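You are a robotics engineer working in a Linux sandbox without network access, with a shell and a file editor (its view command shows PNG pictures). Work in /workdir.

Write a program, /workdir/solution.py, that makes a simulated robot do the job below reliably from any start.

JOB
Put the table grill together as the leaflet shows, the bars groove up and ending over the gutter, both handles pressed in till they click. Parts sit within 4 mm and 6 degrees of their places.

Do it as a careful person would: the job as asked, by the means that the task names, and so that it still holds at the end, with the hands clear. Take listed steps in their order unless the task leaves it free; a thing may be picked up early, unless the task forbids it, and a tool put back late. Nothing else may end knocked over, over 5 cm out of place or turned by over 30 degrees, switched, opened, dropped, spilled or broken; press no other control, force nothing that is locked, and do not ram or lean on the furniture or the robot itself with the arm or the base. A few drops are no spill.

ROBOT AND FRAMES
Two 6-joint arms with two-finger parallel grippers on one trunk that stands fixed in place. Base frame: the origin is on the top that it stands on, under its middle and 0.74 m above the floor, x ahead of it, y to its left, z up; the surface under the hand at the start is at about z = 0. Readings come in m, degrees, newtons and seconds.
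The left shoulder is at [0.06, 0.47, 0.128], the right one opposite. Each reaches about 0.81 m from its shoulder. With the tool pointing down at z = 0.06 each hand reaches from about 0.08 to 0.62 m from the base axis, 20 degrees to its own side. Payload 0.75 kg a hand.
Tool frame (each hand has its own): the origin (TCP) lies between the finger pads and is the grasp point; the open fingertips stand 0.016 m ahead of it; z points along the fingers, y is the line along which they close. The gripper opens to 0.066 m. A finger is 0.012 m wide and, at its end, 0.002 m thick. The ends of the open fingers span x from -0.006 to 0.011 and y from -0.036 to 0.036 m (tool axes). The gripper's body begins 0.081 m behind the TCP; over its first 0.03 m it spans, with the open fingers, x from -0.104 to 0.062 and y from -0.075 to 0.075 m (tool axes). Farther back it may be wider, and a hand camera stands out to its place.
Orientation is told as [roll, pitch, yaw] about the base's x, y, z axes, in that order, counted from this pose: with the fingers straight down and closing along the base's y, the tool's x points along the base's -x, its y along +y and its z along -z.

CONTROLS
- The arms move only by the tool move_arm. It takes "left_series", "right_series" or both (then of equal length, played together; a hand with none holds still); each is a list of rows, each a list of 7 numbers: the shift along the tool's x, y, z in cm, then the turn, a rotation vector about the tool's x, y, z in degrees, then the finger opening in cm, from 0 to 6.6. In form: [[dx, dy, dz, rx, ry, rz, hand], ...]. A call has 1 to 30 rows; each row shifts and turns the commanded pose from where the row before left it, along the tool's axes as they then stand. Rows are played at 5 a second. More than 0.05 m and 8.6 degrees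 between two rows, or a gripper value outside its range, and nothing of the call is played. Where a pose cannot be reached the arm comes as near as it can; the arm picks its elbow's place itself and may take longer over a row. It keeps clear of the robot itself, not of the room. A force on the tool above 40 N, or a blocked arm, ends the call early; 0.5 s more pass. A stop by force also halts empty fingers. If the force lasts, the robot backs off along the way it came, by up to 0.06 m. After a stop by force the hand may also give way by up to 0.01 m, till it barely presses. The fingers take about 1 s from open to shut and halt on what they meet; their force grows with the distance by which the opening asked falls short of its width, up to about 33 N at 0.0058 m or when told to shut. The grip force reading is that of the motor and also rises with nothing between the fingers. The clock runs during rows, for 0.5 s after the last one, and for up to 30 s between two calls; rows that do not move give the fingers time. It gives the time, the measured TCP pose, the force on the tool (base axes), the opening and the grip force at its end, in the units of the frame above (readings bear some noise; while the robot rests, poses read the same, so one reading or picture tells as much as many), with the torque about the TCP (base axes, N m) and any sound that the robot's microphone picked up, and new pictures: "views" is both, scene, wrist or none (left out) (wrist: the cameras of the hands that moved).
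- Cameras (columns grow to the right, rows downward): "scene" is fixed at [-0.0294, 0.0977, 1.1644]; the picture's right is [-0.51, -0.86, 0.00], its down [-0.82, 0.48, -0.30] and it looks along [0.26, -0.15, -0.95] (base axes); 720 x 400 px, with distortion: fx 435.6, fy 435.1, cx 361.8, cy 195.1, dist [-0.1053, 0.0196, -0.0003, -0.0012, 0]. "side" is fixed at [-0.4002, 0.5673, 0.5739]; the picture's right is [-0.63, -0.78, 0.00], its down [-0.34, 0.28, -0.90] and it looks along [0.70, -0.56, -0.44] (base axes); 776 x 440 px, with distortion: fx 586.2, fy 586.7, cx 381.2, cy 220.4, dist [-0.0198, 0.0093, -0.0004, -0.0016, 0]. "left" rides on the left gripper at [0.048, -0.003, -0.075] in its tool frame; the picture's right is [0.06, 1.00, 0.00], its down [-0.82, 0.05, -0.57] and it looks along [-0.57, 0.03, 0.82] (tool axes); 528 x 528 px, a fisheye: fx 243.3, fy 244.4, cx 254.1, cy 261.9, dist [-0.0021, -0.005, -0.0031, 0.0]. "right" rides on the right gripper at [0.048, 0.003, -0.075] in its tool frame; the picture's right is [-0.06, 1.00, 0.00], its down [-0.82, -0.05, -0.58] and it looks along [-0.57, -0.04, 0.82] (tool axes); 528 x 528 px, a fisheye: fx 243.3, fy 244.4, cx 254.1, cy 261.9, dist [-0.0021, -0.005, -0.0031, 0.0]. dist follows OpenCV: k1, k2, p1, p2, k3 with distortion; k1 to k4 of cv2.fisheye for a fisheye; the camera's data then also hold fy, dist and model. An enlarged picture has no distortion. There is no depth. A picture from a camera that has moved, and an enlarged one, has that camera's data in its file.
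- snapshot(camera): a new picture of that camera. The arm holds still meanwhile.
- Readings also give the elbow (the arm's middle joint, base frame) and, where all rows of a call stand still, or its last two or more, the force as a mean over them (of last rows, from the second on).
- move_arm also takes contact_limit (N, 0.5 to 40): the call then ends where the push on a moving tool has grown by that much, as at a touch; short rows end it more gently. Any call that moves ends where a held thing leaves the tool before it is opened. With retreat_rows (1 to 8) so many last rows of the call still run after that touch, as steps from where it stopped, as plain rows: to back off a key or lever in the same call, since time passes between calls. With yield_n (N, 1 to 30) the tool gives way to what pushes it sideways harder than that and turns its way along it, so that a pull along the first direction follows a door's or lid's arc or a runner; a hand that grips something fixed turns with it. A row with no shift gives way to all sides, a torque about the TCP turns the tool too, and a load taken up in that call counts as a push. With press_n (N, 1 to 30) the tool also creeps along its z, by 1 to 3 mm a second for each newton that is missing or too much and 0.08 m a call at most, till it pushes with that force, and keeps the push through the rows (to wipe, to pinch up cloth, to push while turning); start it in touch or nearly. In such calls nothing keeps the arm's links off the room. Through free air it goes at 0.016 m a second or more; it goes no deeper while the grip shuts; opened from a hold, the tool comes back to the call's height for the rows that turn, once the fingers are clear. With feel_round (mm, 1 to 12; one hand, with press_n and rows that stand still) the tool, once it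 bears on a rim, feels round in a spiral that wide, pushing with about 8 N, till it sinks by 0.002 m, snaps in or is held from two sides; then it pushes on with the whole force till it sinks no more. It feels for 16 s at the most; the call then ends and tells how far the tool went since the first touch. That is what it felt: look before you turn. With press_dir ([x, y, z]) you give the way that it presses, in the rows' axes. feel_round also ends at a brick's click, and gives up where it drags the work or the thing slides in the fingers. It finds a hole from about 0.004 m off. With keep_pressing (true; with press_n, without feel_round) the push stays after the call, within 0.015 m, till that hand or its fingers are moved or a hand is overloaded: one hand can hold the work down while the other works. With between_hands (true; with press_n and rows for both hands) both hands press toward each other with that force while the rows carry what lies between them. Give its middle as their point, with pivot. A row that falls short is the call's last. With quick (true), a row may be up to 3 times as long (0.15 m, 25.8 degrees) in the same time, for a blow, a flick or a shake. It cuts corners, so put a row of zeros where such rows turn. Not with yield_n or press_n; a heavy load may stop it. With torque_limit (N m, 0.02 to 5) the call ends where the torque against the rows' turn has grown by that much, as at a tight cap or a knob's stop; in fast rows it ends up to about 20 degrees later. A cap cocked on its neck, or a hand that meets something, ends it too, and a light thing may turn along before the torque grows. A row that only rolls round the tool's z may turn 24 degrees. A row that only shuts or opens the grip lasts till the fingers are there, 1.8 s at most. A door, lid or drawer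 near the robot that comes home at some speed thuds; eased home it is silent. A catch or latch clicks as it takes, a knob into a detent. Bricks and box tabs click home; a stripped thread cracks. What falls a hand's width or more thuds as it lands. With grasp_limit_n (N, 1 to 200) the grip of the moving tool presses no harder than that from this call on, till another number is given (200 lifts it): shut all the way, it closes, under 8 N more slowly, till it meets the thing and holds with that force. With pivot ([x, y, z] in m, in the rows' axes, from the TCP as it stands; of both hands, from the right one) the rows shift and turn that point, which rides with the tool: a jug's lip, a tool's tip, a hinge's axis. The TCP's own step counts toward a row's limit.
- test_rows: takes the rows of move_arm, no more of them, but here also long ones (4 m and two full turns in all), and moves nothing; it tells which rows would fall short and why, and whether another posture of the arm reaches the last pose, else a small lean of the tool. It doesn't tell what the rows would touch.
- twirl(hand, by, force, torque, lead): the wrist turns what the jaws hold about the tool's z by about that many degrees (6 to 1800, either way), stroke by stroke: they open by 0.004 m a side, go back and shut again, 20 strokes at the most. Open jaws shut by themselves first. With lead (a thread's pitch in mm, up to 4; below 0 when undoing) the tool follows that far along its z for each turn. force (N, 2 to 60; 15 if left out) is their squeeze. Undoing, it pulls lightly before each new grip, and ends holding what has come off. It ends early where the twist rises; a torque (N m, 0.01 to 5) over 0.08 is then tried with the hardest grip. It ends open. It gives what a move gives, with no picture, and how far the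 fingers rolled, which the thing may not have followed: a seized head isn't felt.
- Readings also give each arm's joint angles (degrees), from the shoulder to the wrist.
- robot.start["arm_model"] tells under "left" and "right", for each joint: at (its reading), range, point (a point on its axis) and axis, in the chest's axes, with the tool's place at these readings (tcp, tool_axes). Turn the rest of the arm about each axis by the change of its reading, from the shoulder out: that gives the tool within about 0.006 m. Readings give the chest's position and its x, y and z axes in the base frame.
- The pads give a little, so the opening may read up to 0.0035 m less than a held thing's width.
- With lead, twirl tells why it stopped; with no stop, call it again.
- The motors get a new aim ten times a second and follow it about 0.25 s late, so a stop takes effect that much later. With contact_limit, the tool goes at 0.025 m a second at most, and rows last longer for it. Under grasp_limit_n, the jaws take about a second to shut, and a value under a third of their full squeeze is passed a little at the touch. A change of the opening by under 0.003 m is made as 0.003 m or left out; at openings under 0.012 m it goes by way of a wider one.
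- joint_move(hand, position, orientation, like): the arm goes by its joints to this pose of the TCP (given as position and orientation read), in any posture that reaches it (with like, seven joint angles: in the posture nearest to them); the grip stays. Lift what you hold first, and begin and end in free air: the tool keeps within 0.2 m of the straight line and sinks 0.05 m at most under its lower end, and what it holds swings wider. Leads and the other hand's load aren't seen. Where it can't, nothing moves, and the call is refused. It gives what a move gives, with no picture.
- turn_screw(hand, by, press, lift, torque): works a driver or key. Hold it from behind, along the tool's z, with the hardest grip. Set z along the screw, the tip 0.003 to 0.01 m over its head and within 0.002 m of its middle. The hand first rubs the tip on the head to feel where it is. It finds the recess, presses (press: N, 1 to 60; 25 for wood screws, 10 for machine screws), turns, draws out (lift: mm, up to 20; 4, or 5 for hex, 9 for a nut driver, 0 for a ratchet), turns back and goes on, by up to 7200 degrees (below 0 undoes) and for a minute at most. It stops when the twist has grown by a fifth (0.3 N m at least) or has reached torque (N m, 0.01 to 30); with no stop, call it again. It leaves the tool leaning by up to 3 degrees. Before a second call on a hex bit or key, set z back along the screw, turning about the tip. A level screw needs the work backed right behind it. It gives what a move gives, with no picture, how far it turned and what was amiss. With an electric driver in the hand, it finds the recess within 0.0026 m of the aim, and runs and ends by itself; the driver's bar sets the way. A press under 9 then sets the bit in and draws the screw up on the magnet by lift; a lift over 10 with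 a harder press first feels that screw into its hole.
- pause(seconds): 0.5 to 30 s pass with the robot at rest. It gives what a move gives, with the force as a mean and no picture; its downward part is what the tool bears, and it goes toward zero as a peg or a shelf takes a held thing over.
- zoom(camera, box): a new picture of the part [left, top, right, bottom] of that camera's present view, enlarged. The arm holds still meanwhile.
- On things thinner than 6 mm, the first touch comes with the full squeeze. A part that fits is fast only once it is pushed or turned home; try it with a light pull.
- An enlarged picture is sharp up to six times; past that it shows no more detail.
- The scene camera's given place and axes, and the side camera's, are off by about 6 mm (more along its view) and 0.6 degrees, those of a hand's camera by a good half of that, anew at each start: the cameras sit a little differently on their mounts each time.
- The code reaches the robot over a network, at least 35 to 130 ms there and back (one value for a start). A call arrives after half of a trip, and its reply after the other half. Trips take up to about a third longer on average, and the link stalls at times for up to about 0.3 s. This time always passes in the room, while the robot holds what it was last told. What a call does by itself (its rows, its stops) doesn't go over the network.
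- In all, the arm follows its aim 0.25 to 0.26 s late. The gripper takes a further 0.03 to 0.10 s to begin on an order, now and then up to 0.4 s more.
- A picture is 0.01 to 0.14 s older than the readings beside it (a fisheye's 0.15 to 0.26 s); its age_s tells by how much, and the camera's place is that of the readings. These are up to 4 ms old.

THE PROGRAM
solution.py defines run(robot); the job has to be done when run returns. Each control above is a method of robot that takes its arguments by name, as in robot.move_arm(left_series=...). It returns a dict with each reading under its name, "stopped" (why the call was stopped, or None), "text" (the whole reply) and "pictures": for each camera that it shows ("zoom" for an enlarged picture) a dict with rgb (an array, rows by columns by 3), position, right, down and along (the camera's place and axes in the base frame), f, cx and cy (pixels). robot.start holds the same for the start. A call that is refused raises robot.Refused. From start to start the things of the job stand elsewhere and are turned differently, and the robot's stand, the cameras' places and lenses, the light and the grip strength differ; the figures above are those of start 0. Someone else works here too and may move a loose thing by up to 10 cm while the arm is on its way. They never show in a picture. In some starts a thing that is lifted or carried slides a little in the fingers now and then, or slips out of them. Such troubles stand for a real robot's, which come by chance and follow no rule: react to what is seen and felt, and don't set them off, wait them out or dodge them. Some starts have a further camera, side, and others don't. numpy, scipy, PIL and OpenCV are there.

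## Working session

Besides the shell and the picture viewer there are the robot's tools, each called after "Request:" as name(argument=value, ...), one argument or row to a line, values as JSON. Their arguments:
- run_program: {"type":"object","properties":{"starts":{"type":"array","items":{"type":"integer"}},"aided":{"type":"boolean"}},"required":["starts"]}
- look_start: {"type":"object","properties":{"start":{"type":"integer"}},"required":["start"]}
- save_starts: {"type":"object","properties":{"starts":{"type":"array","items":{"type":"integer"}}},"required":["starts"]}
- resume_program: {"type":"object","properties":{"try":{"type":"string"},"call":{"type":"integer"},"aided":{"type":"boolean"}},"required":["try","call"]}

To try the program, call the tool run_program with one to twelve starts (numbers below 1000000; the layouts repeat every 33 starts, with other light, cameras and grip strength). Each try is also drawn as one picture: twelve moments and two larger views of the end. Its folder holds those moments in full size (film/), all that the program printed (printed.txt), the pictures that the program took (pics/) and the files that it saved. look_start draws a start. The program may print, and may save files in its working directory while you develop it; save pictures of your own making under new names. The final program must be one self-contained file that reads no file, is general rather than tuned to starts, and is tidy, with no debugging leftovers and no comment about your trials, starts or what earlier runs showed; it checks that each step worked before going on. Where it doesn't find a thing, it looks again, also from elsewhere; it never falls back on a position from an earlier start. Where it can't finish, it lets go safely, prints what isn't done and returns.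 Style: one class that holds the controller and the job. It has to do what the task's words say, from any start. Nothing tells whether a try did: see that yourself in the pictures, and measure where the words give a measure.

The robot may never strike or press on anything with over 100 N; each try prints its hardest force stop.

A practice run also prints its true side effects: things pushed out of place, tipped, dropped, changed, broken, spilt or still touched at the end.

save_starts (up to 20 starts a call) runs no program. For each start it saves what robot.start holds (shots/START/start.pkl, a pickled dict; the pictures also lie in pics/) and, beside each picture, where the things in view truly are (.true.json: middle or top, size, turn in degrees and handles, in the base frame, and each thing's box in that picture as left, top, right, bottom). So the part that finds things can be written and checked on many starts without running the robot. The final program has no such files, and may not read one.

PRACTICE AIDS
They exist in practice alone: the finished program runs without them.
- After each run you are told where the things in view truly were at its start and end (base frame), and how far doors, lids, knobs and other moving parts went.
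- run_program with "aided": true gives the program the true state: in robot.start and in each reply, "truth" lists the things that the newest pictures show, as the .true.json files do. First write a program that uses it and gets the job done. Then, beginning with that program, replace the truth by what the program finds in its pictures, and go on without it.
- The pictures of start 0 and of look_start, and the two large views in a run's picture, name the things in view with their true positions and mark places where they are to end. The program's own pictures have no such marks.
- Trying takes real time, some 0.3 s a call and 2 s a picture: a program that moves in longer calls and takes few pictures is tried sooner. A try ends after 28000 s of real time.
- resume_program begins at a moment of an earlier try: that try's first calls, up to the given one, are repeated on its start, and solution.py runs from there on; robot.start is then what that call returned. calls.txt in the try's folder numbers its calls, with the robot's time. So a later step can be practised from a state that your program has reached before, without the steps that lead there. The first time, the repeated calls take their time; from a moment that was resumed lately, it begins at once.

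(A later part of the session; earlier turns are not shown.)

```bash
cd /workdir && sed -n 268,402p src/f_job.py
```

```text
                continue
            self.follow(hand, way, 0.034, still=2)
            return self.look(hand, subject, closely=subject is not self.firebox)
        raise Trouble(f"no place to see the {subject.kind} from")

    def scan(self):
        """Pictures of the table from the scene camera with both arms out of the way: the whole, then enlarged parts."""
        for hand in self.hands:
            self.retire(hand, out_of_sight=True)
        views = [make_view(self.robot.snapshot(camera="scene")["pictures"]["scene"])]
        whole = views[0]
        grid = np.stack(np.meshgrid(*(np.arange(a, b, 0.02) for a, b in zip(*TABLE)), [0.0]), -1).reshape(-1, 3)
        pixels = project(whole, apply(inv(whole.T), grid))
        pixels = pixels[in_view(whole, pixels, 0)]
        size = whole.size / np.clip(whole.T[2, 3] / whole.f[0] / 0.0008, 2, 6)

        def starts(values, axis):
            count = int(max(0, np.ceil((np.ptp(values) - size[axis]) / (size[axis] - 8)))) + 1
            return np.linspace(values.min(), values.max() - size[axis], count).clip(0, whole.size[axis] - size[axis])

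        for y in starts(pixels[:, 1], 1):
            for x in starts(pixels[np.abs(pixels[:, 1] - y - size[1] / 2) < size[1] / 2 + 3, 0], 0):
                area = [int(x), int(y), int(x + size[0]), int(y + size[1])]
                views.append(make_view(self.robot.zoom(camera="scene", box=area)["pictures"]["zoom"]))
        for view in views:
            view.T = self.scene_error @ view.T
        return views

    def take_stock(self):
        """Finds anew everything that is not yet built in."""
        views = self.scan()
        known = [t for t in self.things if t is self.firebox or t.kind == "leaflet"] + list(self.placed.values())
        wanted = {kind: count - sum(t.kind == kind for t in known) for kind, count in STOCK.items()}
        found = survey(views, {kind: count for kind, count in wanted.items() if count}, known, *TABLE)
        for thing in found:
            thing.eye, thing.failures = views[0].T[:3, 3], 0
        self.things = known + found

    def calibrate(self):
        """Learns each arm's errors, and the scene camera's, from pictures of the firebox."""
        self.firebox = next((t for t in self.things if t.kind == "firebox"), None)
        if not self.firebox:
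            raise Lost("the firebox is not to be seen")
        self.firebox.T = seen = level(self.firebox.T)
        self.loosen_firebox(12, 1.5)
        for hand in self.hands:
            self.retire(hand)
            good = 0
            for _ in range(16):
                if good < 8:
                    distances, margin = ((0.22, 0.34), 0.03) if good > 1 else ((0.3, 0.36), 0.039)
                    good += self.go_and_look(hand, self.firebox, (), distances, 40, margin).anchored
            self.retire(hand)
            if good < 5:
                raise Lost("the firebox is not to be seen")
        error = level(self.firebox.T) @ inv(seen)
        self.scene_error = error @ self.scene_error
        for thing in self.things:
            if thing is not self.firebox:
                thing.T = error @ thing.T

    def refit(self, thing, sights, covariance):
        """The best fit of a loose thing to the sights, over the ways that it may lie."""
        guesses = [thing.T] if thing.eye is None else rolled(thing.kind, thing.T, thing.eye)
        fits = [fit_pose(sights, SHAPES[thing.kind], T, covariance(T)) for T in guesses]
        return max(fits, key=lambda fit: (fit.support - 0.35) * fit.count ** 0.5)

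    def inspect(self, hand, thing):
        """Measures a loose thing and its neighbours from two sides."""
        def covariance(T):
            return spread(5, (9, 5, 5) if thing.kind == "handle" else (5, 1.5, 2), T[:3, :3])

        self.retire(self.other(hand))
        self.open_to(hand, WIDE_OPEN)
        sights = []
        while len(sights) < 4:
            sights.append(self.go_and_look(hand, thing, sights))
            fit = self.refit(thing, sights, covariance)
            if len(sights) > 1 and fit.each[-2:].min() > 0.5:
                break
            if len(sights) > 1 and fit.each[-1] < 0.35:
                raise Lost(f"the {thing.kind} has gone")
        shift, thing.T, thing.eye = fit.T[:3, 3] - thing.T[:3, 3], fit.T, None
        corners = apply(thing.T, SHAPES[thing.kind].mid[::5])
        for near in self.things:
            loose = near.kind != "leaflet" and not any(near is t for t in (thing, self.firebox, *self.placed.values()))
            if loose and clearance(np.insert(corners, 3, 0, 1), [(SHAPES[near.kind], near.T)]) < 0.035:
                wide = [Record(view=s.wide, camera=s.camera, doubt=None, blockers=[b for b in s.blockers if b[1] is not near.T]
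                               + [(SHAPES[thing.kind], thing.T)]) for s in sights]
                fit = fit_pose(wide, SHAPES[near.kind], near.T, spread(4, (4, 1.5, 2), near.T[:3, :3]), 24)
                if fit.support > 0.5 and fit.count > 25:
                    near.T = fit.T
        return sights

    def weigh_up(self, hand, watcher):
        """Measures how the part lies in the hand, with its own camera and the other hand's."""
        thing = hand.load
        self.open_to(watcher, WIDE_OPEN)
        sights = []
        for attempt in range(3):
            own = self.sight(hand, hand.lens, hand.q, thing)
            sights.append(self.go_and_look(watcher, thing, [own, *sights], (0.18, 0.28), lowest=0))
            if not attempt:
                sights.insert(0, self.look(hand, thing))
            axes = self.tool(hand)[:3, :3]
            thing.T = self.tool(hand) @ hand.hold
            roll = 10 if thing.kind in ("handle", "pan") else 1
            fits = [fit_pose(sights, SHAPES[thing.kind], thing.T, spread((x, x / 2, x), (roll + y / 3, y, y / 2), axes), tries)
                    for x, y, tries in ((2.5, 3, 48), (9, 14, 200))]
            fit = fits[int(fits[1].support > fits[0].support + 0.03)]
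            if min(fit.support, fit.each[-1]) > 0.5:
                thing.T, hand.hold = fit.T, inv(self.tool(hand)) @ fit.T
                return sights
        raise Trouble(f"the {thing.kind} is not to be seen in the hand")

    # ------------------------------------------------------------ planning

    def rate(self, hand, tools, widths, solids, height=0.05):
        """The cost of holding something at each of the tool poses; infinite out of reach or without room."""
        slack = np.min([self.joints_for(hand, T)[1] for T in (tools, backed(tools), raised(tools, height))], axis=0)
        cost = np.full(len(tools), np.inf)
        usable = np.flatnonzero((slack > 2 * DEG) & (tools[:, 2, 2] < -0.4))
        if len(usable):
            spheres = gripper_spheres(tools[usable], widths[usable] + 0.006)
            room = np.minimum(clearance(spheres, solids + self.furniture, 0.008), height_of(spheres) + 0.003)
            arm = clearance(forearm_spheres(hand.arm, self.joints_for(hand, tools[usable])[0]), solids + self.furniture)
            cost[usable] = (np.where((room > 0.5 * MM) & (arm > 0.02), (np.maximum(0.008 - room, 0) / 0.004) ** 2, np.inf)
                            + np.maximum(1 - slack[usable] / (15 * DEG), 0))
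        return cost

    def picking_costs(self, hand, thing):
        grasps = grasps_of(thing.kind)
        return grasps.cost + self.rate(hand, thing.T @ grasps.T, grasps.width, self.solids(thing))

    def seating_costs(self, step, thing):
```

```bash
cd /workdir && cat src/e_steps.py src/b_parts.py src/c_arm.py
```

```text
# ---------------------------------------------------------------- the leaflet's steps, and ways to hold the parts

def make_step(name, kind, place, slope=0.0, cant=0.0, mouth=8.0, yaw=0.0):
    """A part's seat in the firebox. It is let go canted about its lower edge; its guides begin `mouth` higher."""
    seat = pose(np.array(place) * MM) @ spin(x=slope) @ spin(z=yaw)
    edge = pose([0, -np.sign(cant) * SHAPES[kind].high[1], 0])
    return Record(name=name, kind=kind, seat=seat, loose=seat @ edge @ spin(x=cant) @ inv(edge), mouth=mouth * MM,
                  lead=np.sign(cant) * np.array([0, 2.5 * MM, 0]),
                  hover=max(125 - place[2], mouth + 25) * MM)


STEPS = ([make_step(f"brick {n}", "brick", (0, s * 35.5, 32), cant=s * 9, mouth=6) for n, s in enumerate(SIDES, 1)]
         + [make_step("ember pan", "pan", (0, 0, 52), mouth=49),
            make_step("grease cup", "cup", (96, -104, 21.5), mouth=7.2),
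            make_step("gutter", "gutter", (0, -99.5, 65.7)),
            make_step("upper rail", "rail", (0, 55, 83), mouth=18),
            make_step("lower rail", "rail", (0, -55, 78), mouth=18)]
         + [make_step(f"bar {n}", "bar", (x, -8, 99), slope=2.6, yaw=90) for n, x in enumerate(NOTCHES, 1)]
         + [make_step(f"handle {n}", "handle", (s * 134, 0, 130.3), mouth=20, yaw=90) for n, s in enumerate(SIDES, 1)])

# Pinches across a part's length: y and z of the fingertips, the hand's roll about x, the width (mm), and a cost.
PINCHES = {
    "brick": [(0, 7, 0, 50, 0), (0, 9, 10, 50, 5), (0, 9, -10, 50, 5)] + [(s * 10, 10, -s * 90, 20, 1) for s in SIDES],
    "pan": [(s * 44.6, 5.5, 0, 1.8, 0) for s in SIDES],
    "cup": [(0, 14, 0, 36, 0)],
    "gutter": [(0, 5, 0, 26.6, 0), (0, 13, 180, 26.6, 0)] + [(s * 12.55, 5.5, 0, 1.5, 0.2) for s in SIDES]
              + [(-s * 4, 9, -s * 90, 18, 1) for s in SIDES],
    "rail": [(0, 9, 0, 4, 0), (0, 21, 180, 4, 0)] + [(-s * 2, 15, -s * 90, 30, 0) for s in SIDES],
    "bar": [(0, 7.5, 0, 24, 0), (0, 21, 180, 24, 0.5)] + [(-s * 7.5, 7.7, -s * 49, 21.5, 4) for s in SIDES],
    "handle": [(6 * np.sin(r * DEG), -6 * np.cos(r * DEG), r, 18.4, (r / 90) ** 2 / 2) for r in range(-135, 136, 15)],
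}
# Places along the part (mm), and the distance from its middle that costs one point.
SLIDES = {"brick": ((0, 10, 20), 10), "pan": ((0, 25, 50), 25), "cup": ((0,), 1), "gutter": ((0, 25, 50), 35),
          "rail": ((0, 38, 76), 45), "bar": ((0, 20, 40, 60), 35), "handle": ((0, 12, 28), 20)}


@functools.cache
def symmetries(kind):
    """Changes of a part's pose that leave it looking the same."""
    turns = [spin(z=z) for z in range(0, 360, 15 if kind == "cup" else 180)]
    if kind == "brick":
        turns += [pose([0, 0, 20 * MM]) @ spin(x=180) @ T for T in turns]
    return np.array(turns)


@functools.cache
def grasps_of(kind):
    """Tool poses in the part's frame at which a hand can close on it: a basic set, then its symmetric copies."""
    slides, scale = SLIDES[kind]
    slides = sorted({s * x for x in slides for s in SIDES})
    tilts = range(-40, 41, 20) if kind == "handle" else range(-50, 51, 10)
    yaws = (0, 20, 70, 90, 110, 160) if kind == "cup" else (0,)
    rows = []
    for (y, z, roll, width, cost), x, tilt, yaw, flip in itertools.product(PINCHES[kind], slides, tilts, yaws, (0, 180)):
        back = 6 * abs(np.sin(tilt * DEG)) + 8 * np.cos(tilt * DEG)
        T = spin(z=yaw) @ pose(np.array([x, y, z]) * MM) @ spin(x=roll + 180) @ pose([0, 0, -back * MM])
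        T = T @ spin(y=tilt) @ spin(z=flip) @ pose([0, 0, -8 * MM])
        rows.append((T, width * MM, cost + (x / scale) ** 2 + (tilt / 30) ** 2))
    T, width, cost = map(np.array, zip(*rows))
    fits = clearance(gripper_spheres(T, width + 0.01), [(SHAPES[kind], np.eye(4))], 0.005) > 2 * MM
    copies = len(symmetries(kind))
    return Record(T=(symmetries(kind)[:, None] @ T[fits]).reshape(-1, 4, 4), width=np.tile(width[fits], copies),
                  cost=np.tile(cost[fits], copies), basic=fits.sum(), copies=copies)


def crowding(kind, T, width, among):
    """The cost of closing a second hand at each of the grasps `among` while one holds the part at T."""
    grasps = grasps_of(kind)
    spheres = gripper_spheres(grasps.T[among], grasps.width[among] + 0.012)
    room = clearance(spheres, gripper_solids(T, width + 0.012), 0.015)
    return np.where(room > 0.006, (0.015 - room) / 0.005, np.inf)


def middle_of(kind, T):
    return apply(T, (SHAPES[kind].low + SHAPES[kind].high) / 2)


def mismatch(kind, T, goal):
    """The distance and the angle by which a part lies off a goal, whichever way round."""
    angles = [norm(twist_between(T, G)[3:]) for G in goal @ symmetries(kind)]
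    angle = np.arccos(min(T[:3, 2] @ goal[:3, 2], 1)) if kind == "cup" else min(angles)
    return norm(middle_of(kind, T) - middle_of(kind, goal)), angle


def rolled(kind, T, eye):
    """A part's pose, and its other rests about the same axis, which look much the same from a distant eye."""
    rolls = {"bar": (0, 41, -41, 90, -90), "gutter": (0, 90, -90), "rail": (0, 90, -90),
             "handle": (0, 45, -45, 66, -66, 85, -85, 108, -108)}.get(kind, ())
    mark = np.zeros(3) if kind == "handle" else middle_of(kind, np.eye(4))
    ray, poses = apply(T, mark) - eye, [T]
    for roll in rolls:
        R = level(T) @ rest_pose(kind, roll, 0)
        R = shifted(R, eye + ray * (apply(R, mark)[2] - eye[2]) / ray[2] - apply(R, mark))
        if mismatch(kind, R, T)[1] > 12 * DEG:
            poses.append(R)
    return poses
# ---------------------------------------------------------------- the grill's parts and their stands (mm)

NOTCHES = (-95, -57, -19, 19, 57, 95)
SIDES = (-1, 1)


def firebox_shape():
    """Its origin is on the table under the body's middle; the gutter's side is -y, the cup's end +x."""
    solids = tray(125, 80, (28, 92), 3, 4)
    solids += [box((-101, 101), (-9.3, 9.3), (32, 36)), prism(circle((96, -104), 22, 24), 2, (18, 28.7))]
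    rings = [((96, -104), 18.6, 28.7)]
    for s in SIDES:
        solids += [box((s * 125, s * 143), (-40, 40), (64, 88)),
                   box((s * 101, s * 105), (-61.5, 61.5), (32, 38)),
                   box((-105, 105), (s * 61.5, s * 65.5), (32, 38)),
                   box((s * 42, s * 58), (-80, -117), (62.6, 65.7)),
                   box((s * 42, s * 58), (-114, -117), (65.7, 73.7)),
                   box((s * 42, s * 58), (-80, -85), (65.7, 73.7))]
        for t, top, floor in ((1, 101, 83), (-1, 96, 78)):
            rings.append(((s * 134, t * 28), 3.2, 88))
            for u in SIDES:
                post = [(t * 55 + u * y, z) for y, z in ((2.5, 50), (6.5, 50), (6.5, top), (4.5, top), (2.5, top - 4))]
                solids.append(prism(post, 0, (s * 115, s * 122)))
            solids.append(box((s * 115, s * 122), (t * 52.5, t * 57.5), (floor - 6, floor)))
            hip = box((s * 100, s * 118), (t * 55, t * 73), (28,))
            solids.append(np.vstack([hip, hip + [s * 8, t * 8, -28]]))
    return make_shape(solids, rings)


def bar_shape():
    solids = []
    for s in SIDES:
        solids += [prism([(0, 0), (s * 12, 10.4), (s * 10.5, 11.3), (0, 2)], 0, (-95, 95)),
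                   prism([(s * 12, 10.4), (s * 12, 18), (s * 10.5, 18), (s * 10.5, 11.3)], 0, (-95, 95))]
    return make_shape(solids)


def comb(half_length, height, depth, ends, chamfer=0):
    """A strip with six notches."""
    low = height - depth
    solids = [prism([(a, 0), (b, 0), (b, low), (b - 12.5, height), (a + 12.5, height), (a, low)], 1, ends)
              for a, b in zip(NOTCHES, NOTCHES[1:])]
    for s in SIDES:
        outline = [(95, 0), (half_length - chamfer, 0), (half_length, chamfer), (half_length, height),
                   (107.5, height), (95, low)]
        solids.append(prism([(s * x, z) for x, z in outline], 1, ends))
    return solids


def handle_shape():
    """Its origin is the middle of the grip; the pegs point along -z."""
    solids = [np.vstack([prism(circle((0, 0), 9.2), 0, (-36.7, 36.7)), prism(circle((0, 0), 7), 0, (-40, 40))])]
    for s in SIDES:
        centre = (s * 28, 0)
        solids += [np.vstack([prism(circle(centre, 3, 16), 2, (-5, -58.8)), prism(circle(centre, 1.7, 16), 2, (-62.3,))]),
                   prism(circle(centre, 6, 16), 2, (-42.3, -38.3))]
    return make_shape(solids, step=7)


def rail_rack_shape():
    solids = [box((-100, 100), (-40, 40), (0, 5))]
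    solids += [box((s * 72, s * 88), y, (5, 15.5)) for s in SIDES for y in ((-40, -27.8), (-22.2, 22.2), (27.8, 40))]
    return make_shape(solids)


SHAPES = {
    "firebox": firebox_shape(),
    "brick": make_shape([box((-100, 100), (-25, 25), (0, 20))], rounding=1.3),
    "pan": make_shape(tray(119.5, 45.5, (0, 19), 1.8, 1.8)),
    "cup": make_shape([prism(circle((0, 0), 18, 24), 2, (0, 34))], [((0, 0), 16.5, 34)]),
    "gutter": make_shape(tray(110, 13.3, (0, 18), 1.5, 1.5)),
    "rail": make_shape(comb(121, 30, 11.15, (-2, 2), 3)),
    "bar": bar_shape(),
    "handle": handle_shape(),
    "rail rack": rail_rack_shape(),
    "bar rack": make_shape(comb(122, 21, 11.15, (-60, -50)) + comb(122, 21, 11.15, (50, 60))
                           + [box((-8, 8), (-50, 50), (0, 5))]),
    "block": make_shape([box((-45, 45), (-50, 50), (0, 24))],
                        [((s * 28, t * 33), 3.4, 24) for s in SIDES for t in SIDES]),
    "leaflet": make_shape([prism([(0, 0), (3, 0), (152, 257), (149, 257)], 1, (-215, 215))], step=20),
}
# ---------------------------------------------------------------- the arms

DOWN_AXES = np.diag([-1.0, 1.0, -1.0])
JOINTS = [0, 1, 3, 4, 5, 6]
ELBOW_SET_OFF = np.arctan2(0.05955, 0.3)


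def about(axis, angles):
    """Rotation matrices about the x (0), y (1) or z (2) axis."""
    angles = np.asarray(angles)
    R = np.zeros(angles.shape + (3, 3))
    i, j = (axis + 1) % 3, (axis + 2) % 3
    R[..., axis, axis] = 1
    R[..., i, i] = R[..., j, j] = np.cos(angles)
    R[..., j, i] = np.sin(angles)
    R[..., i, j] = -R[..., j, i]
    return R


def read_pose(reply, hand):
    axes = Rotation.from_euler("xyz", reply[hand + "_orientation"], degrees=True).as_matrix() @ DOWN_AXES
    return pose(reply[hand + "_position"], axes)


def arm_geometry(start, hand):
    model = start["arm_model"][hand]
    points = np.array(model["point"])
    signs = np.where(np.isin(JOINTS, (0, 4, 6)), np.sign(model["axis"][0][2]), 1)
    limits = np.sort(np.array(model["range"])[JOINTS] * signs[:, None] * DEG, axis=1) + [5 * DEG, -5 * DEG]
    return Record(shoulder=points[1] + start["chest position"], upper=norm(points[3] - points[1]),
                  fore=norm(points[5] - points[3]), tool=norm(model["tcp"] - points[5]), limits=limits)


def forward(arm, q):
    """Tool poses at joint angles q, with each joint's axis and a point on it."""
    waist = about(2, q[..., 0])
    fore = waist @ about(1, q[..., 1] + q[..., 2])
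    roll = fore @ about(2, q[..., 3])
    tool = roll @ about(1, q[..., 4]) @ about(2, q[..., 5])
    elbow = arm.shoulder + arm.upper * (waist @ about(1, q[..., 1] + ELBOW_SET_OFF))[..., 2]
    wrist = elbow + arm.fore * fore[..., 2]
    T = np.zeros(q.shape[:-1] + (4, 4))
    T[..., :3, :3], T[..., :3, 3], T[..., 3, 3] = tool, wrist + arm.tool * tool[..., 2], 1
    shoulder = np.broadcast_to(arm.shoulder, elbow.shape)
    axes = np.stack([waist[..., 2], waist[..., 1], waist[..., 1], fore[..., 2], roll[..., 1], tool[..., 2]], -2)
    return T, axes, np.stack([shoulder, shoulder, elbow, wrist, wrist, wrist], -2)


def jacobian_of(arm, q):
    T, axes, points = forward(arm, q)
    return np.vstack([np.cross(axes, T[:3, 3] - points).T, axes.T])


def inverse(arm, T):
    """Joint angles, elbow up and wrist bent forward, for tool poses; and the angle left to the nearest limit."""
    wrist = T[..., :3, 3] - arm.tool * T[..., :3, 2] - arm.shoulder
    reach = norm(wrist, axis=-1)
    bend = (reach ** 2 - arm.upper ** 2 - arm.fore ** 2) / (2 * arm.upper * arm.fore)
    elbow = np.arccos(np.clip(bend, -1, 1))
    lean = np.arctan2(norm(wrist[..., :2], axis=-1), wrist[..., 2])
    lean = lean - np.arctan2(arm.fore * np.sin(elbow), arm.upper + arm.fore * np.cos(elbow))
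    waist = np.arctan2(wrist[..., 1], wrist[..., 0])
    R = np.swapaxes(about(2, waist) @ about(1, lean + elbow), -1, -2) @ T[..., :3, :3]
    q = np.stack([waist, lean - ELBOW_SET_OFF, elbow + ELBOW_SET_OFF, np.arctan2(R[..., 1, 2], R[..., 0, 2]),
                  np.arccos(np.clip(R[..., 2, 2], -1, 1)), np.arctan2(R[..., 2, 1], -R[..., 2, 0])], -1)
    slack = np.minimum(q - arm.limits[:, 0], arm.limits[:, 1] - q).min(-1)
    off_axis = (norm(wrist[..., :2], axis=-1) - 0.1) * 4
    return q, np.min([slack, off_axis, elbow - 16 * DEG, 125 * DEG - elbow, q[..., 4] - 10 * DEG], axis=0)


def finger_shape():
    """The finger on the tool's +y side, with its tip's inner face at y = 0."""
    def section(half_width, y, z):
        return box((-half_width, half_width), y, (z,))
    solids = [np.vstack([section(6, (0, 1.5), 16), section(22, (0, 25), -39)]), box((-20, 20), (0, 40), (-78, -39))]
    solids += [prism(circle((s * 15.5, -48), 11.5, 8), 1, (0, 25)) for s in SIDES]
    return make_shape(solids)


def finger_spheres():
    spheres = [(x, 15.5, z, 11.5) for x in (-15.5, 0, 15.5) for z in (-48, -64)]
    for u in np.linspace(0, 1, 12):
        for x in np.linspace(-1, 1, 3 if u < 0.4 else 5) * (6 + 16 * u):
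            spheres += [(x, 1.5 + 23.5 * u, 16 - 55 * u, u), (x, 3 * u, 16 - 55 * u, 0)]
    return np.array(spheres) * MM


FINGER, FINGER_SPHERES = finger_shape(), finger_spheres()
PALM = make_shape([box((-32, 32), (-77, 77), (-105, -73)), box((32, 66), (-30, 30), (-105, -68)),
                   box((-115, -32), (-30, 30), (-145, -90)), box((-35, 35), (-35, 35), (-235, -105))], step=100)
PALM_SPHERES = np.array([(x, y, -90, 19) for x in (-13, 13) for y in range(-60, 61, 20)]
                        + [(47, -14, -87, 21), (47, 14, -87, 21), (-50, 0, -115, 29), (-88, 0, -118, 33)]
                        + [(0, 0, z, 39) for z in (-130, -165, -200)]) * MM
LINK = make_shape([box((-40, 40), (-40, 40), (-40, 345))], step=400)
POST = make_shape([prism(circle((0, 0), 55, 8), 2, (0, 600))], step=600)
FOOT = make_shape([prism(circle((0, 0), 100, 8), 2, (0, 80)), prism(circle((0, 0), 65, 8), 2, (80, 170))], step=600)


def carried(T, spheres):
    """Spheres (x, y, z, radius) at each of the poses T."""
    centres = spheres[:, :3] @ np.swapaxes(T[..., :3, :3], -1, -2) + T[..., None, :3, 3]
    return np.concatenate([centres, np.broadcast_to(spheres[:, 3:], centres.shape[:-1] + (1,))], -1)


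def gripper_spheres(T, gap):
    """The spheres of grippers at the poses T, each with its own gap."""
    spheres = carried(T, np.vstack([FINGER_SPHERES, FINGER_SPHERES * [1, -1, 1, 1], PALM_SPHERES]))
    side = np.repeat([0.5, -0.5, 0], [len(FINGER_SPHERES), len(FINGER_SPHERES), len(PALM_SPHERES)])
    spheres[..., :3] += (np.asarray(gap)[..., None] * side)[..., None] * T[..., None, :3, 1]
    return spheres


def shape_spheres(shape, T):
    """Points on the edges of a shape at the poses T, as spheres without size."""
    return carried(T, np.insert(shape.mid[::len(shape.mid) // 80 + 1], 3, 0, axis=1))


def height_of(spheres):
    return (spheres[..., 2] - spheres[..., 3]).min(-1)


def gripper_solids(T, gap):
    return [(FINGER, T @ spin(z=z) @ pose([0, gap / 2, 0])) for z in (0, 180)] + [(PALM, T)]


def link_solids(arm, q):
    _, axes, points = forward(arm, q)
    links = []
    for start, end in ((points[1], points[2]), (points[2], points[3])):
        along = (end - start) / norm(end - start)
        links.append((LINK, pose(start, np.column_stack([np.cross(axes[1], along), axes[1], along]))))
    return links


def forearm_spheres(arm, q):
    points = forward(arm, q)[2]
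    centres = points[..., 2:3, :] + np.linspace(0, 0.85, 7)[:, None] * (points[..., 3:4, :] - points[..., 2:3, :])
    return np.concatenate([centres, np.full(centres.shape[:-1] + (1,), 0.035)], -1)


def clearance(spheres, solids, horizon=0.04):
    """The least distance of each set of spheres from the (shape, pose) pairs, told up to a horizon."""
    centres, radii = spheres[..., :3], spheres[..., 3]
    room = np.full(radii.shape, horizon)
    low, high = (f(centres.reshape(-1, 3), axis=0) + s * (horizon + 0.04) for f, s in ((np.min, -1), (np.max, 1)))
    for shape, T in solids:
        corners = apply(T, shape.corners)
        if (corners.max(0) < low).any() or (corners.min(0) > high).any():
            continue
        local = (centres - T[:3, 3]) @ T[:3, :3]
        near = np.maximum(shape.low - local, local - shape.high).max(-1) - radii < horizon
        if near.any():
            room[near] = np.minimum(room[near], -depth_inside(shape, local[near]) - radii[near])
    return room.min(-1)
```

```bash
cd /workdir && cat src/a_geom.py; cat tools/dev_tail.py; cat /tmp/s_skip.py; cat tools/build.py
```

```text
import functools
import itertools
from types import SimpleNamespace as Record

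import cv2
import numpy as np
from scipy.linalg import block_diag
from scipy.spatial import ConvexHull
from scipy.spatial.transform import Rotation

MM = 1e-3
DEG = np.pi / 180
UP = np.array([0.0, 0.0, 1.0])
inv = np.linalg.inv
norm = np.linalg.norm


# ---------------------------------------------------------------- poses

def turn(vector):
    """Rotation matrix of a rotation vector."""
    return cv2.Rodrigues(np.asarray(vector, float))[0]


def turn_of(matrix):
    """Rotation vector of a rotation matrix."""
    return Rotation.from_matrix(matrix).as_rotvec()


def pose(position=(0, 0, 0), axes=np.eye(3)):
    T = np.eye(4)
    T[:3, :3], T[:3, 3] = axes, position
    return T


def spin(x=0.0, y=0.0, z=0.0):
    """Pose that only turns, by a rotation vector in degrees."""
    return pose(axes=turn(np.array([x, y, z]) * DEG))


def apply(T, points):
    return points @ T[:3, :3].T + T[:3, 3]


def nudged(T, twist):
    """T shifted by twist[:3] and turned about its own origin by twist[3:], both in outer axes."""
    return pose(T[:3, 3] + twist[:3], turn(twist[3:]) @ T[:3, :3])


def twist_between(A, B):
    """The twist with nudged(A, twist) == B."""
    return np.r_[B[:3, 3] - A[:3, 3], turn_of(B[:3, :3] @ A[:3, :3].T)]


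def shifted(T, shift):
    return pose(T[:3, 3] + shift, T[:3, :3])


def level(T):
    """The upright pose on the table under T whose x points the same way."""
    return pose([T[0, 3], T[1, 3], 0], turn(UP * np.arctan2(T[1, 0], T[0, 0])))


def spread(shift_mm, turn_deg, axes=np.eye(3)):
    """Covariance of a twist from its deviations along the given axes."""
    deviations = np.r_[np.ones(3) * shift_mm * MM, np.ones(3) * turn_deg * DEG]
    B = np.kron(np.eye(2), axes)
    return B @ np.diag(deviations ** 2) @ B.T


def lever(arm):
    """Matrix that carries a twist from one point to the point `arm` away from it."""
    L = np.eye(6)
    L[:3, 3:] = np.cross(np.eye(3), arm).T
    return L


# ---------------------------------------------------------------- shapes (given in mm)

def box(x, y, z):
    return np.array(list(itertools.product(x, y, z)), float)


def prism(outline, axis, ends):
    return np.array([np.insert(np.asarray(p, float), axis, e) for p in outline for e in ends])


def circle(centre, radius, sides=20):
    angles = np.arange(sides) * 2 * np.pi / sides
    return np.column_stack([np.cos(angles), np.sin(angles)]) * radius + centre


def tray(x, y, z, wall, floor):
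    """Open box with half-lengths x and y."""
    rise = (z[0] + floor, z[1])
    return ([box((-x, x), (-y, y), (z[0], rise[0]))]
            + [box((s * x, s * (x - wall)), (wall - y, y - wall), rise) for s in (-1, 1)]
            + [box((-x, x), (s * y, s * (y - wall)), rise) for s in (-1, 1)])


def depth_inside(shape, points):
    """How deep each point lies in the shape; negative outside."""
    heights = points @ shape.planes[:, :3].T + shape.planes[:, 3]
    return -np.maximum.reduceat(heights, shape.first, axis=-1).min(-1)


def make_shape(solids, rings=(), step=10.0, rounding=0.0):
    """Union of convex solids, with its edges cut into short pieces. Rings are drawn on its upward faces."""
    planes, first, pieces = [], [], []

    def add_edge(a, b, one, other):
        count = max(1, round(norm(b - a) / (step * MM)))
        for k in range(count):
            pieces.append([a + (b - a) * (k + 0.5) / count, (b - a) / count / 2, one, other])

    for corners in solids:
        hull = ConvexHull(corners * MM)
        first.append(sum(map(len, planes)))
        planes.append(np.unique(hull.equations.round(7), axis=0))
        for face, neighbours in enumerate(hull.neighbors):
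            for k, other in enumerate(neighbours):
                normals = hull.equations[[face, other], :3]
                if face < other and normals[0] @ normals[1] < 0.9999:
                    add_edge(*hull.points[np.delete(hull.simplices[face], k)], *normals)
    shape = Record(planes=np.vstack(planes), first=np.array(first), corners=np.vstack(solids) * MM,
                   solids=[corners * MM for corners in solids], rounding=rounding * MM)
    mid, half, one, other = np.array(pieces).transpose(1, 0, 2)
    across = np.cross(half / norm(half, axis=1)[:, None], one)
    angles = (np.arange(24) + 0.5) * np.pi / 12
    around = mid + 0.2 * MM * (np.cos(angles)[:, None, None] * one + np.sin(angles)[:, None, None] * across)
    filled = (depth_inside(shape, around) > 0).sum(0)
    smooth = (one * other).sum(1) > 0.9
    real = (filled < 21) & ((filled != 12) | smooth)
    real &= ~np.triu(norm(mid[:, None] - mid, axis=2) < 0.3 * MM, 1).any(0)
    pieces = [piece for piece, keep in zip(pieces, real) if keep]
    for centre, radius, height in rings:
        outline = np.insert(circle(centre, radius, 12 if radius > 8 else 8), 2, height, axis=1) * MM
        middle = outline.mean(0)
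        for a, b in zip(outline, np.roll(outline, 1, 0)):
            bulge = radius * MM / norm((a + b) / 2 - middle)
            pieces.append([middle + ((a + b) / 2 - middle) * (1 + 2 * bulge) / 3, (b - a) / 2, UP, UP])
    shape.mid, shape.half, shape.one, shape.other = np.array(pieces).transpose(1, 0, 2)
    bend = (shape.one * shape.other).sum(1)
    shape.smooth = (bend > 0.9) & (bend < 0.9999)
    shape.low, shape.high = shape.corners.min(0), shape.corners.max(0)
    return shape


def hidden_by(shape, eye, points):
    """Which points the shape hides from the eye (all in the shape's frame)."""
    hidden = np.zeros(len(points), bool)
    rays = points - eye
    with np.errstate(divide="ignore", invalid="ignore"):
        a, b = (shape.low - eye) / rays, (shape.high - eye) / rays
        enter, leave = np.minimum(a, b).max(1), np.maximum(a, b).min(1)
        near = np.flatnonzero((enter < leave) & (enter < 1) & (leave > 0))
        height = shape.planes[:, :3] @ eye + shape.planes[:, 3] + 0.15 * MM
        slope = rays[near] @ shape.planes[:, :3].T
        cross = -height / slope
    if len(near):
        enter = np.maximum.reduceat(np.where(slope < 0, cross, 0), shape.first, axis=1)
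        leave = np.minimum.reduceat(np.where(slope >= 0, cross, 1), shape.first, axis=1)
        hidden[near] = ((enter > 0) & (enter < np.minimum(leave, 1))).any(1)
    return hidden


# ---------------------------------------------------------------- pictures

def make_view(picture):
    """A picture, slightly smoothed, with its camera's nominal pose and lens."""
    u, _, vt = np.linalg.svd(np.column_stack([picture["right"], picture["down"], picture["along"]]))
    rgb = np.asarray(picture["rgb"], np.float32)
    return Record(image=cv2.GaussianBlur(rgb + 16, (0, 0), 0.6),
                  T=pose(picture["position"], u @ vt), f=np.array([picture["f"], picture.get("fy", picture["f"])]),
                  centre=np.array([picture["cx"], picture["cy"]]), dist=picture.get("dist"),
                  fisheye=picture.get("model") == "fisheye", size=np.array(rgb.shape[1::-1]))


def project(view, points):
    """Pixels of points given in the camera's frame."""
    xy, z = points[..., :2], points[..., 2:]
    if view.fisheye:
        r = norm(xy, axis=-1, keepdims=True) + 1e-12
        angle = np.minimum(np.arctan2(r, z), 1.6)
        xy = xy / r * angle * np.polyval([*view.dist[::-1], 1], angle ** 2)
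    else:
        xy = xy / np.maximum(z, 1e-3)
        if view.dist is not None:
            k1, k2, p1, p2, k3 = view.dist
            xy = np.clip(xy, -1.5, 1.5)
            r2 = (xy ** 2).sum(-1, keepdims=True)
            slant = np.array([p2, p1])
            xy = xy * (np.polyval([k3, k2, k1, 1], r2) + 2 * (xy @ slant)[..., None]) + slant * r2
    return xy * view.f + view.centre


def in_view(view, pixels, margin=4):
    inside = ((pixels > margin) & (pixels < view.size - 1 - margin)).all(-1)
    if view.fisheye:
        inside &= norm(pixels - view.centre, axis=-1) < view.size[0] / 2 - margin
    return inside


def sample(image, pixels):
    pixels = pixels.astype(np.float32)
    return cv2.remap(image, pixels[..., 0], pixels[..., 1], cv2.INTER_LINEAR, borderMode=cv2.BORDER_REPLICATE)


def visible_edges(view, camera, shape, T, blockers=()):
    """Indices of the shape's edge pieces that the camera sees; blockers are further (shape, pose) pairs."""
    eye = apply(inv(T), camera[:3, 3])
    rays = eye - shape.mid
    facing = (rays * shape.one).sum(1) > 0, (rays * shape.other).sum(1) > 0
    seen = np.where(shape.smooth, facing[0] ^ facing[1], facing[0] | facing[1])
    seen &= in_view(view, project(view, apply(inv(camera) @ T, shape.mid)))
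    index = np.flatnonzero(seen)
    for blocker, B in [(shape, T), *blockers]:
        into = inv(B) @ T
        ends = np.vstack([shape.mid[index] + k * shape.half[index] for k in (-0.7, 0.7)])
        hidden = hidden_by(blocker, apply(into, eye), apply(into, ends))
        index = index[~hidden.reshape(2, -1).any(0)]
    return index


def edge_motion(view, camera, mid, half, origin):
    """Where model pieces lie in the picture, and how they move across it with a twist of the model about origin."""
    into = inv(camera)
    centre = project(view, apply(into, mid))
    along = (project(view, apply(into, mid + half)) - project(view, apply(into, mid - half))) / 2
    length = norm(along, axis=1) + 1e-9
    normal = along[:, ::-1] * [1, -1] / length[:, None]
    push = np.column_stack([((project(view, apply(into, mid + e * 1e-5)) - centre) * normal).sum(1)
                            for e in np.eye(3)]) / 1e-5
    return centre, along, normal, np.hstack([push, np.cross(mid - origin, push)]), np.minimum(length / 4, 1)


def measure_edges(view, camera, mid, half, origin, covariance, most=5):
    """Offsets and strengths of picture edges across each model piece, as far out as the pose's covariance asks."""
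    centre, along, normal, jacobian, weight = edge_motion(view, camera, mid, half, origin)
    reach = np.clip(3 * np.sqrt(((jacobian @ covariance) * jacobian).sum(1)) + 2.5, 0, 70)
    steps = np.arange(-int(reach.max()) - 3, int(reach.max()) + 4)
    line = centre[:, None] + normal[:, None] * steps[:, None]
    profile = np.mean([sample(view.image, line + k * along[:, None]) for k in np.linspace(-0.8, 0.8, 7)], axis=0)
    rise = (profile[:, 2:] - profile[:, :-2]) / 2
    slope, contrast = norm(rise, axis=2), norm(rise / profile[:, 1:-1], axis=2)[:, 1:-1]
    before, here, after = slope[:, :-2], slope[:, 1:-1], slope[:, 2:]
    offsets = steps[2:-2] + 0.5 * (after - before) / np.maximum(2 * here - before - after, 1e-6)
    peak = (here >= before) & (here > after) & (np.abs(offsets) < reach[:, None]) & in_view(view, line[:, 2:-2], 2)
    strength = np.where(peak, contrast ** 2 / (contrast ** 2 + 0.03 ** 2), 0)
    order = np.argsort(-np.where(peak, contrast * np.exp(-(offsets / reach[:, None]) ** 2), 0), axis=1)[:, :most]
    strength = np.take_along_axis(strength, order, 1)
    offsets = np.where(strength > 0, np.take_along_axis(offsets, order, 1), 0)
    return Record(jacobian=jacobian, offsets=offsets, strength=strength, weight=weight)


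def agree(found, twists, blur):
    """For each twist and piece: how well a found edge lies under the piece, and that edge's offset."""
    miss = found.offsets - (twists @ found.jacobian.T)[..., None]
    fit = found.strength * np.exp(-0.5 * (miss / blur) ** 2)
    return fit.max(-1), (fit * found.offsets).sum(-1) / (fit.sum(-1) + 1e-12)


def solve_edges(found, mean, covariance, search, tries, rng):
    """The twist that lays most pieces on found edges, under a Gaussian prior; and its information matrix."""
    J, prior = found.jacobian, inv(covariance)
    width = max(np.sqrt(((J @ search) * J).sum(1).mean()), 0.8)
    twists = rng.multivariate_normal(np.zeros(len(mean)), search, 8 * tries, method="cholesky")
    twists[0] = 0
    blurs = np.geomspace(np.clip(width / 3, 0.9, 6), 0.7, 9)
    for k, blur in enumerate(blurs):
        fit, target = agree(found, twists, blur)
        merit = 0.6 * fit @ found.weight - 0.5 * (((twists - mean) @ prior) * (twists - mean)).sum(1)
        keep = np.argsort(-merit)[:tries if k < 6 else 4]
        trust = 0.6 * found.weight * fit[keep] / (fit[keep] + 0.3) / blur ** 2
        information = (trust[:, None] * J.T) @ J
        twists = np.linalg.solve(information + prior, ((trust * target[keep]) @ J + prior @ mean)[..., None])[..., 0]
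    return twists[0], information[0]


def seen_pieces(sight, shape, T):
    """Middles and half-lengths, in outer axes, of the shape's edge pieces that a sight takes in."""
    index = visible_edges(sight.view, sight.camera, shape, T, sight.blockers)
    mid, half, one, other = (v[index] for v in (shape.mid, shape.half, shape.one, shape.other))
    if shape.rounding:
        rays = apply(inv(T), sight.camera[:3, 3]) - mid
        outline = (((rays * one).sum(1) > 0) ^ ((rays * other).sum(1) > 0))[:, None]
        out = np.where(outline, np.cross(rays, half), one + other)
        out *= np.sign((out * (one + other)).sum(1, keepdims=True)) / norm(out, axis=1, keepdims=True)
        mid = mid + shape.rounding * (out - one - other)
    return apply(T, mid), half @ T[:3, :3].T


def fit_pose(sights, shape, T, covariance, tries=48):
    """Fits the shape's pose to sights, starting from T with this covariance.

    A sight holds a view, its camera's pose, the doubt in that pose (or None) and what blocks the view. Gives the
    pose, what the pictures tell about it, and the share of the pieces that lie on edges: in all and in each sight.
    """
    rng, blocks = np.random.default_rng(0), [covariance]
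    mixes = np.tile(np.eye(6, 6 + 6 * sum(sight.doubt is not None for sight in sights)), (len(sights), 1, 1))
    for sight, mix in zip(sights, mixes):
        if sight.doubt is not None:
            mix[:, 6 * len(blocks):6 * len(blocks) + 6] = np.eye(6)
            from_camera = lever((T - sight.camera)[:3, 3])
            blocks.append(from_camera @ sight.doubt @ from_camera.T)
    prior = search = block_diag(*blocks)
    state = np.zeros(len(prior))
    result = Record(T=T, information=np.zeros((6, 6)), support=0.0, each=np.zeros(len(sights)), count=0)
    for count in (tries, max(tries // 2, 1), 1):
        batches = []
        for number, (sight, mix) in enumerate(zip(sights, mixes)):
            apparent = nudged(T, mix @ state)
            mid, half = seen_pieces(sight, shape, apparent)
            if len(mid):
                batch = measure_edges(sight.view, sight.camera, mid, half, apparent[:3, 3], mix @ search @ mix.T)
                batch.jacobian, batch.sight = batch.jacobian @ mix, np.full(len(mid), number)
                batches.append(batch)
        if not batches:
            return result
        found = Record(**{name: np.concatenate([getattr(b, name) for b in batches]) for name in vars(batches[0])})
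        change, information = solve_edges(found, -state, prior, search, count, rng)
        state, search = state + change, inv(inv(prior) + information / 30)
        fit = agree(found, change, 0.9)[0]
        held, every = (np.bincount(found.sight, w, len(sights)) for w in (fit * found.weight, found.weight))
        result = Record(T=nudged(T, state[:6]), information=information[:6, :6], found=found, agreement=fit,
                        count=every.sum(), support=held.sum() / (every.sum() + 1e-9), each=(held + 1.5) / (every + 3))
    return result


# ================= dev hooks (never in the final file)
import pickle, time, traceback, sys, os, base64, zlib
np.set_printoptions(precision=1, suppress=True, linewidth=220)
_D = Record(calls=0, t0=time.time(), b=None, n=0, truth=[], sim=0, depth=0, log=[])
_KIND={'grill firebox':'firebox','fire brick':'brick','ember pan':'pan','grease cup':'cup','grease gutter':'gutter','notched rail':'rail','grooved grill bar':'bar','wooden grill handle':'handle'}
_NAME={id(v):k for k,v in SHAPES.items()}
_NAME.update({id(FINGER):'FINGER',id(PALM):'PALM',id(LINK):'LINK'});_D.dump=[];_D.pics=[]
_mv=make_view
def make_view(p):
    v=_mv(p);v.number=len(_D.pics);q=dict(p);q['rgb']=cv2.imencode('.jpg',np.asarray(p['rgb'])[...,::-1],[1,95])[1];_D.pics.append(q);return v
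_print=print
_LOG=open('dev.txt','w')
def print(*a): _print('[%d]'%_D.calls+' '*_D.depth,*a,flush=True,file=_LOG)
class _Spy:
    def __init__(s,r): s.r=r;s.start=r.start;s.Refused=r.Refused
    def __getattr__(s,name):
        f=getattr(s.r,name)
        def g(**kw):
            r=f(**kw);_D.calls+=1;_D.sim=r.get('time',_D.sim);_D.last=r if 'left_ft_force' in r else getattr(_D,'last',0)
            if r.get('truth'): _D.truth=r['truth']
            odd=[l for l in r['text'].split('\n') if not l.startswith(('time','left','right','chest','stops so far')) and name in('move_arm','pause')]
            if odd: print('  TEXT',odd)
            return r
        return g
def _draw(sight,shape,T):
    v=sight.view;im=np.ascontiguousarray((255*np.clip((v.image-16)/255.,0,1)**.65).astype(np.uint8))
    mid,half=seen_pieces(sight,shape,T);M=inv(sight.camera)
    for p,q in zip(project(v,apply(M,mid-.4*half)),project(v,apply(M,mid+.4*half))):
        cv2.line(im,tuple(np.round(p*16).astype(int)),tuple(np.round(q*16).astype(int)),(0,255,0),1,cv2.LINE_AA,4)
    return cv2.resize(im,(528,528)) if im.shape[:2]!=(528,528) else im
_fit=fit_pose
def fit_pose(sights,shape,T,cov,tries=48):
    r=_fit(sights,shape,T,cov,tries);who=sys._getframe(1).f_code.co_name;k=_NAME.get(id(shape))
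    if who in('judge',): return r
    tw=twist_between(T,r.T);s=''
    fr=sys._getframe(1).f_locals;h=fr.get('hand') if who=='anchor' else None
    _D.dump.append(dict(who=who,call=_D.calls,kind=k,T=T,cov=cov,tries=tries,out=r.T,support=r.support,count=r.count,truth=_D.truth,
        hand=h and (h.name,h.q-h.offsets,h.load and h.load.kind,h.lag),
        sights=[(x.view.number,x.camera,x.doubt,[(_NAME[id(a)],b) for a,b in x.blockers]) for x in sights]))
    if k in _KIND.values() and _D.truth:
        c=[np.array(t['centre'])-middle_of(k,r.T) for t in _D.truth if _KIND.get(t['name'])==k]
        if c: s='truth-fit %s'%(min(c,key=norm)*1000)
    line='fit %s/%s n=%d sup %.2f/%s firm %.2f cnt %d d %s %s %s'%(who,k,len(sights),r.support,'/'.join('%.2f'%e for e in r.each),firmness(r),r.count,tw[:3]*1000,tw[3:]/DEG,s)
    if who=='anchor':
        if VERBOSE>2 or (r.count>60 and r.support<.45 and VERBOSE): print(' ',line)
        return r
    if who=='inspect' and VERBOSE<2: return r
    _D.log.append((line,sights,shape,r.T,r.support,r.count))
    return r
def _flush():
    if not _D.log: return
    n=max(len(l[1]) for l in _D.log);last=[l for l in _D.log if len(l[1])==n]
    line,sights,shape,T,_,_=max(last,key=lambda l:(l[4]-.35)*l[5]**.5)
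    if VERBOSE>1:
        for l in last: print(' ',l[0])
    else: print(' ',line,' others',[round(l[4],2) for l in last] if len(last)>1 else '')
    cv2.imwrite('o%04d_%s.jpg'%(_D.calls,line.split()[1].replace('/','_')),np.hstack([_draw(s,shape,T) for s in sights[-3:]])[...,::-1]);_D.log=[]
def _wrap(name,show=None):
    f=getattr(GrillBuilder,name,None)
    if not f: return
    def g(self,*a,**kw):
        _flush()
        tag=' '.join(getattr(x,'name',None) or getattr(x,'kind','') for x in a if isinstance(x,Record))
        if show is None: print(name,tag);_D.depth+=1
        try: r=f(self,*a,**kw)
        except Trouble as e:
            _flush()
            if not hasattr(e,'told'): e.told=1;print('TROUBLE',e,[x.name for x in traceback.extract_tb(sys.exc_info()[2]) if x.name!='g'])
            raise
        finally:
            if show is None: _D.depth-=1
        _flush()
        if show: s=show(self,r,*a);s and print(name,tag,s)
        return r
    setattr(GrillBuilder,name,g)
def _state(b):
    d={k:v for k,v in vars(b).items() if k not in('robot',)}
    d['furniture']=None
    for h in d['hands']: h.lens.image=None
    return pickle.dumps(d)
def _miss(s,r,h,T,*a):
    t=twist_between(T,s.tool(h));return VERBOSE>1 and '%s %s lag %s F %s'%(t[:3]*1000,t[3:]/DEG,h.lag/DEG,np.array(_D.last[h.name+'_ft_force']))
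def _plan(s,p,thing,*a):
    G=grasps_of(thing.kind).T[p.grasp];return '%s cost %.1f at %s z %s'%(p.hand.name,p.cost,G[:3,3]*1000,np.round(G[:3,2],1))
def _saved(s,r,*a):
    open('state_%04d.pkl'%_D.calls,'wb').write(_state(s));return 'saved t=%.0f real %.0f'%(_D.sim,time.time()-_D.t0)
def _within(s,r,step,thing):
    t=min((twist_between(step.seat@S,inv(s.firebox.T)@thing.T) for S in symmetries(step.kind)),key=lambda t:norm(t[3:]));return 'off seat %s %s'%(t[:3]*1000,t[3:]/DEG)
for _n in('pick','hand_over','install','put_down','take_stock','press_home','recover'): _wrap(_n)
for _n in('inspect','weigh_up','reach_for'): _wrap(_n,lambda *a:'')
_wrap('settle',_miss);_wrap('plan_pick',_plan);_wrap('verify',_within)
_wrap('close_on',lambda s,r,h,*a:'gap %.1f'%(h.gap*1000))
_wrap('calibrate',lambda s,r:'%s'%[(h.offsets/DEG) for h in s.hands]+_saved(s,r))
_wrap('build_in',_saved)
def run(robot):
    spy=_Spy(robot)
    if RESUME:
        _D.calls=RESUME[0];b=GrillBuilder.__new__(GrillBuilder);vars(b).update(pickle.loads(zlib.decompress(base64.b64decode(RESUME[1]))));b.robot=spy
        b.furniture=[(POST,np.eye(4))]+[(FOOT,pose(h.arm.shoulder*[1,1,0])) for h in b.hands]
    else: b=GrillBuilder(spy)
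    try: SCRIPT(b)
    except Exception: _flush();print(traceback.format_exc());_print('CRASH',traceback.format_exc()[-200:])
    pickle.dump((_D.dump,_D.pics,{k:v for k,v in robot.start.items() if k!='pictures'}),open('dump.pkl','wb'))
    print('END sim %.0f real %.0f'%(_D.sim,time.time()-_D.t0))
def SCRIPT(b):
    if not RESUME:
        b.take_stock();b.calibrate()
    for step in STEPS:
        if step.name in b.placed: continue
        for _ in range(3):
            try:
                b.build_in(step);break
            except Trouble as t:
                b.recover()
                if isinstance(t,Lost): b.take_stock()
        else: return
"""build.py [final | dev [v=N] [resume=runs/X/state_N.pkl] [script=file]]"""
import glob,sys,re,base64,zlib,pickle
files=sorted(glob.glob('/workdir/src/[a-z]_*.py'))
t='\n\n'.join(open(f).read().rstrip('\n')+'\n' for f in files)
open('/workdir/tools/lib.py','w').write(t)
opt=dict(a.split('=') for a in sys.argv[1:] if '=' in a)
if 'final' in sys.argv: open('/workdir/solution.py','w').write(t)
if 'dev' in sys.argv:
    res=None
    if 'resume' in opt:
        d=pickle.load(open(opt['resume'],'rb'))
        for h in d['hands']: h.lens.image=None
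        res=(int(re.findall(r'\d+',opt['resume'])[-1]),base64.b64encode(zlib.compress(pickle.dumps(d))).decode())
    script=open(opt['script']).read() if 'script' in opt else 'def SCRIPT(b): b.build()\n'
    open('/workdir/solution.py','w').write(t+'\nVERBOSE=%s\nRESUME=%r\n'%(opt.get('v',1),res)+script+open('/workdir/tools/dev_tail.py').read())
```

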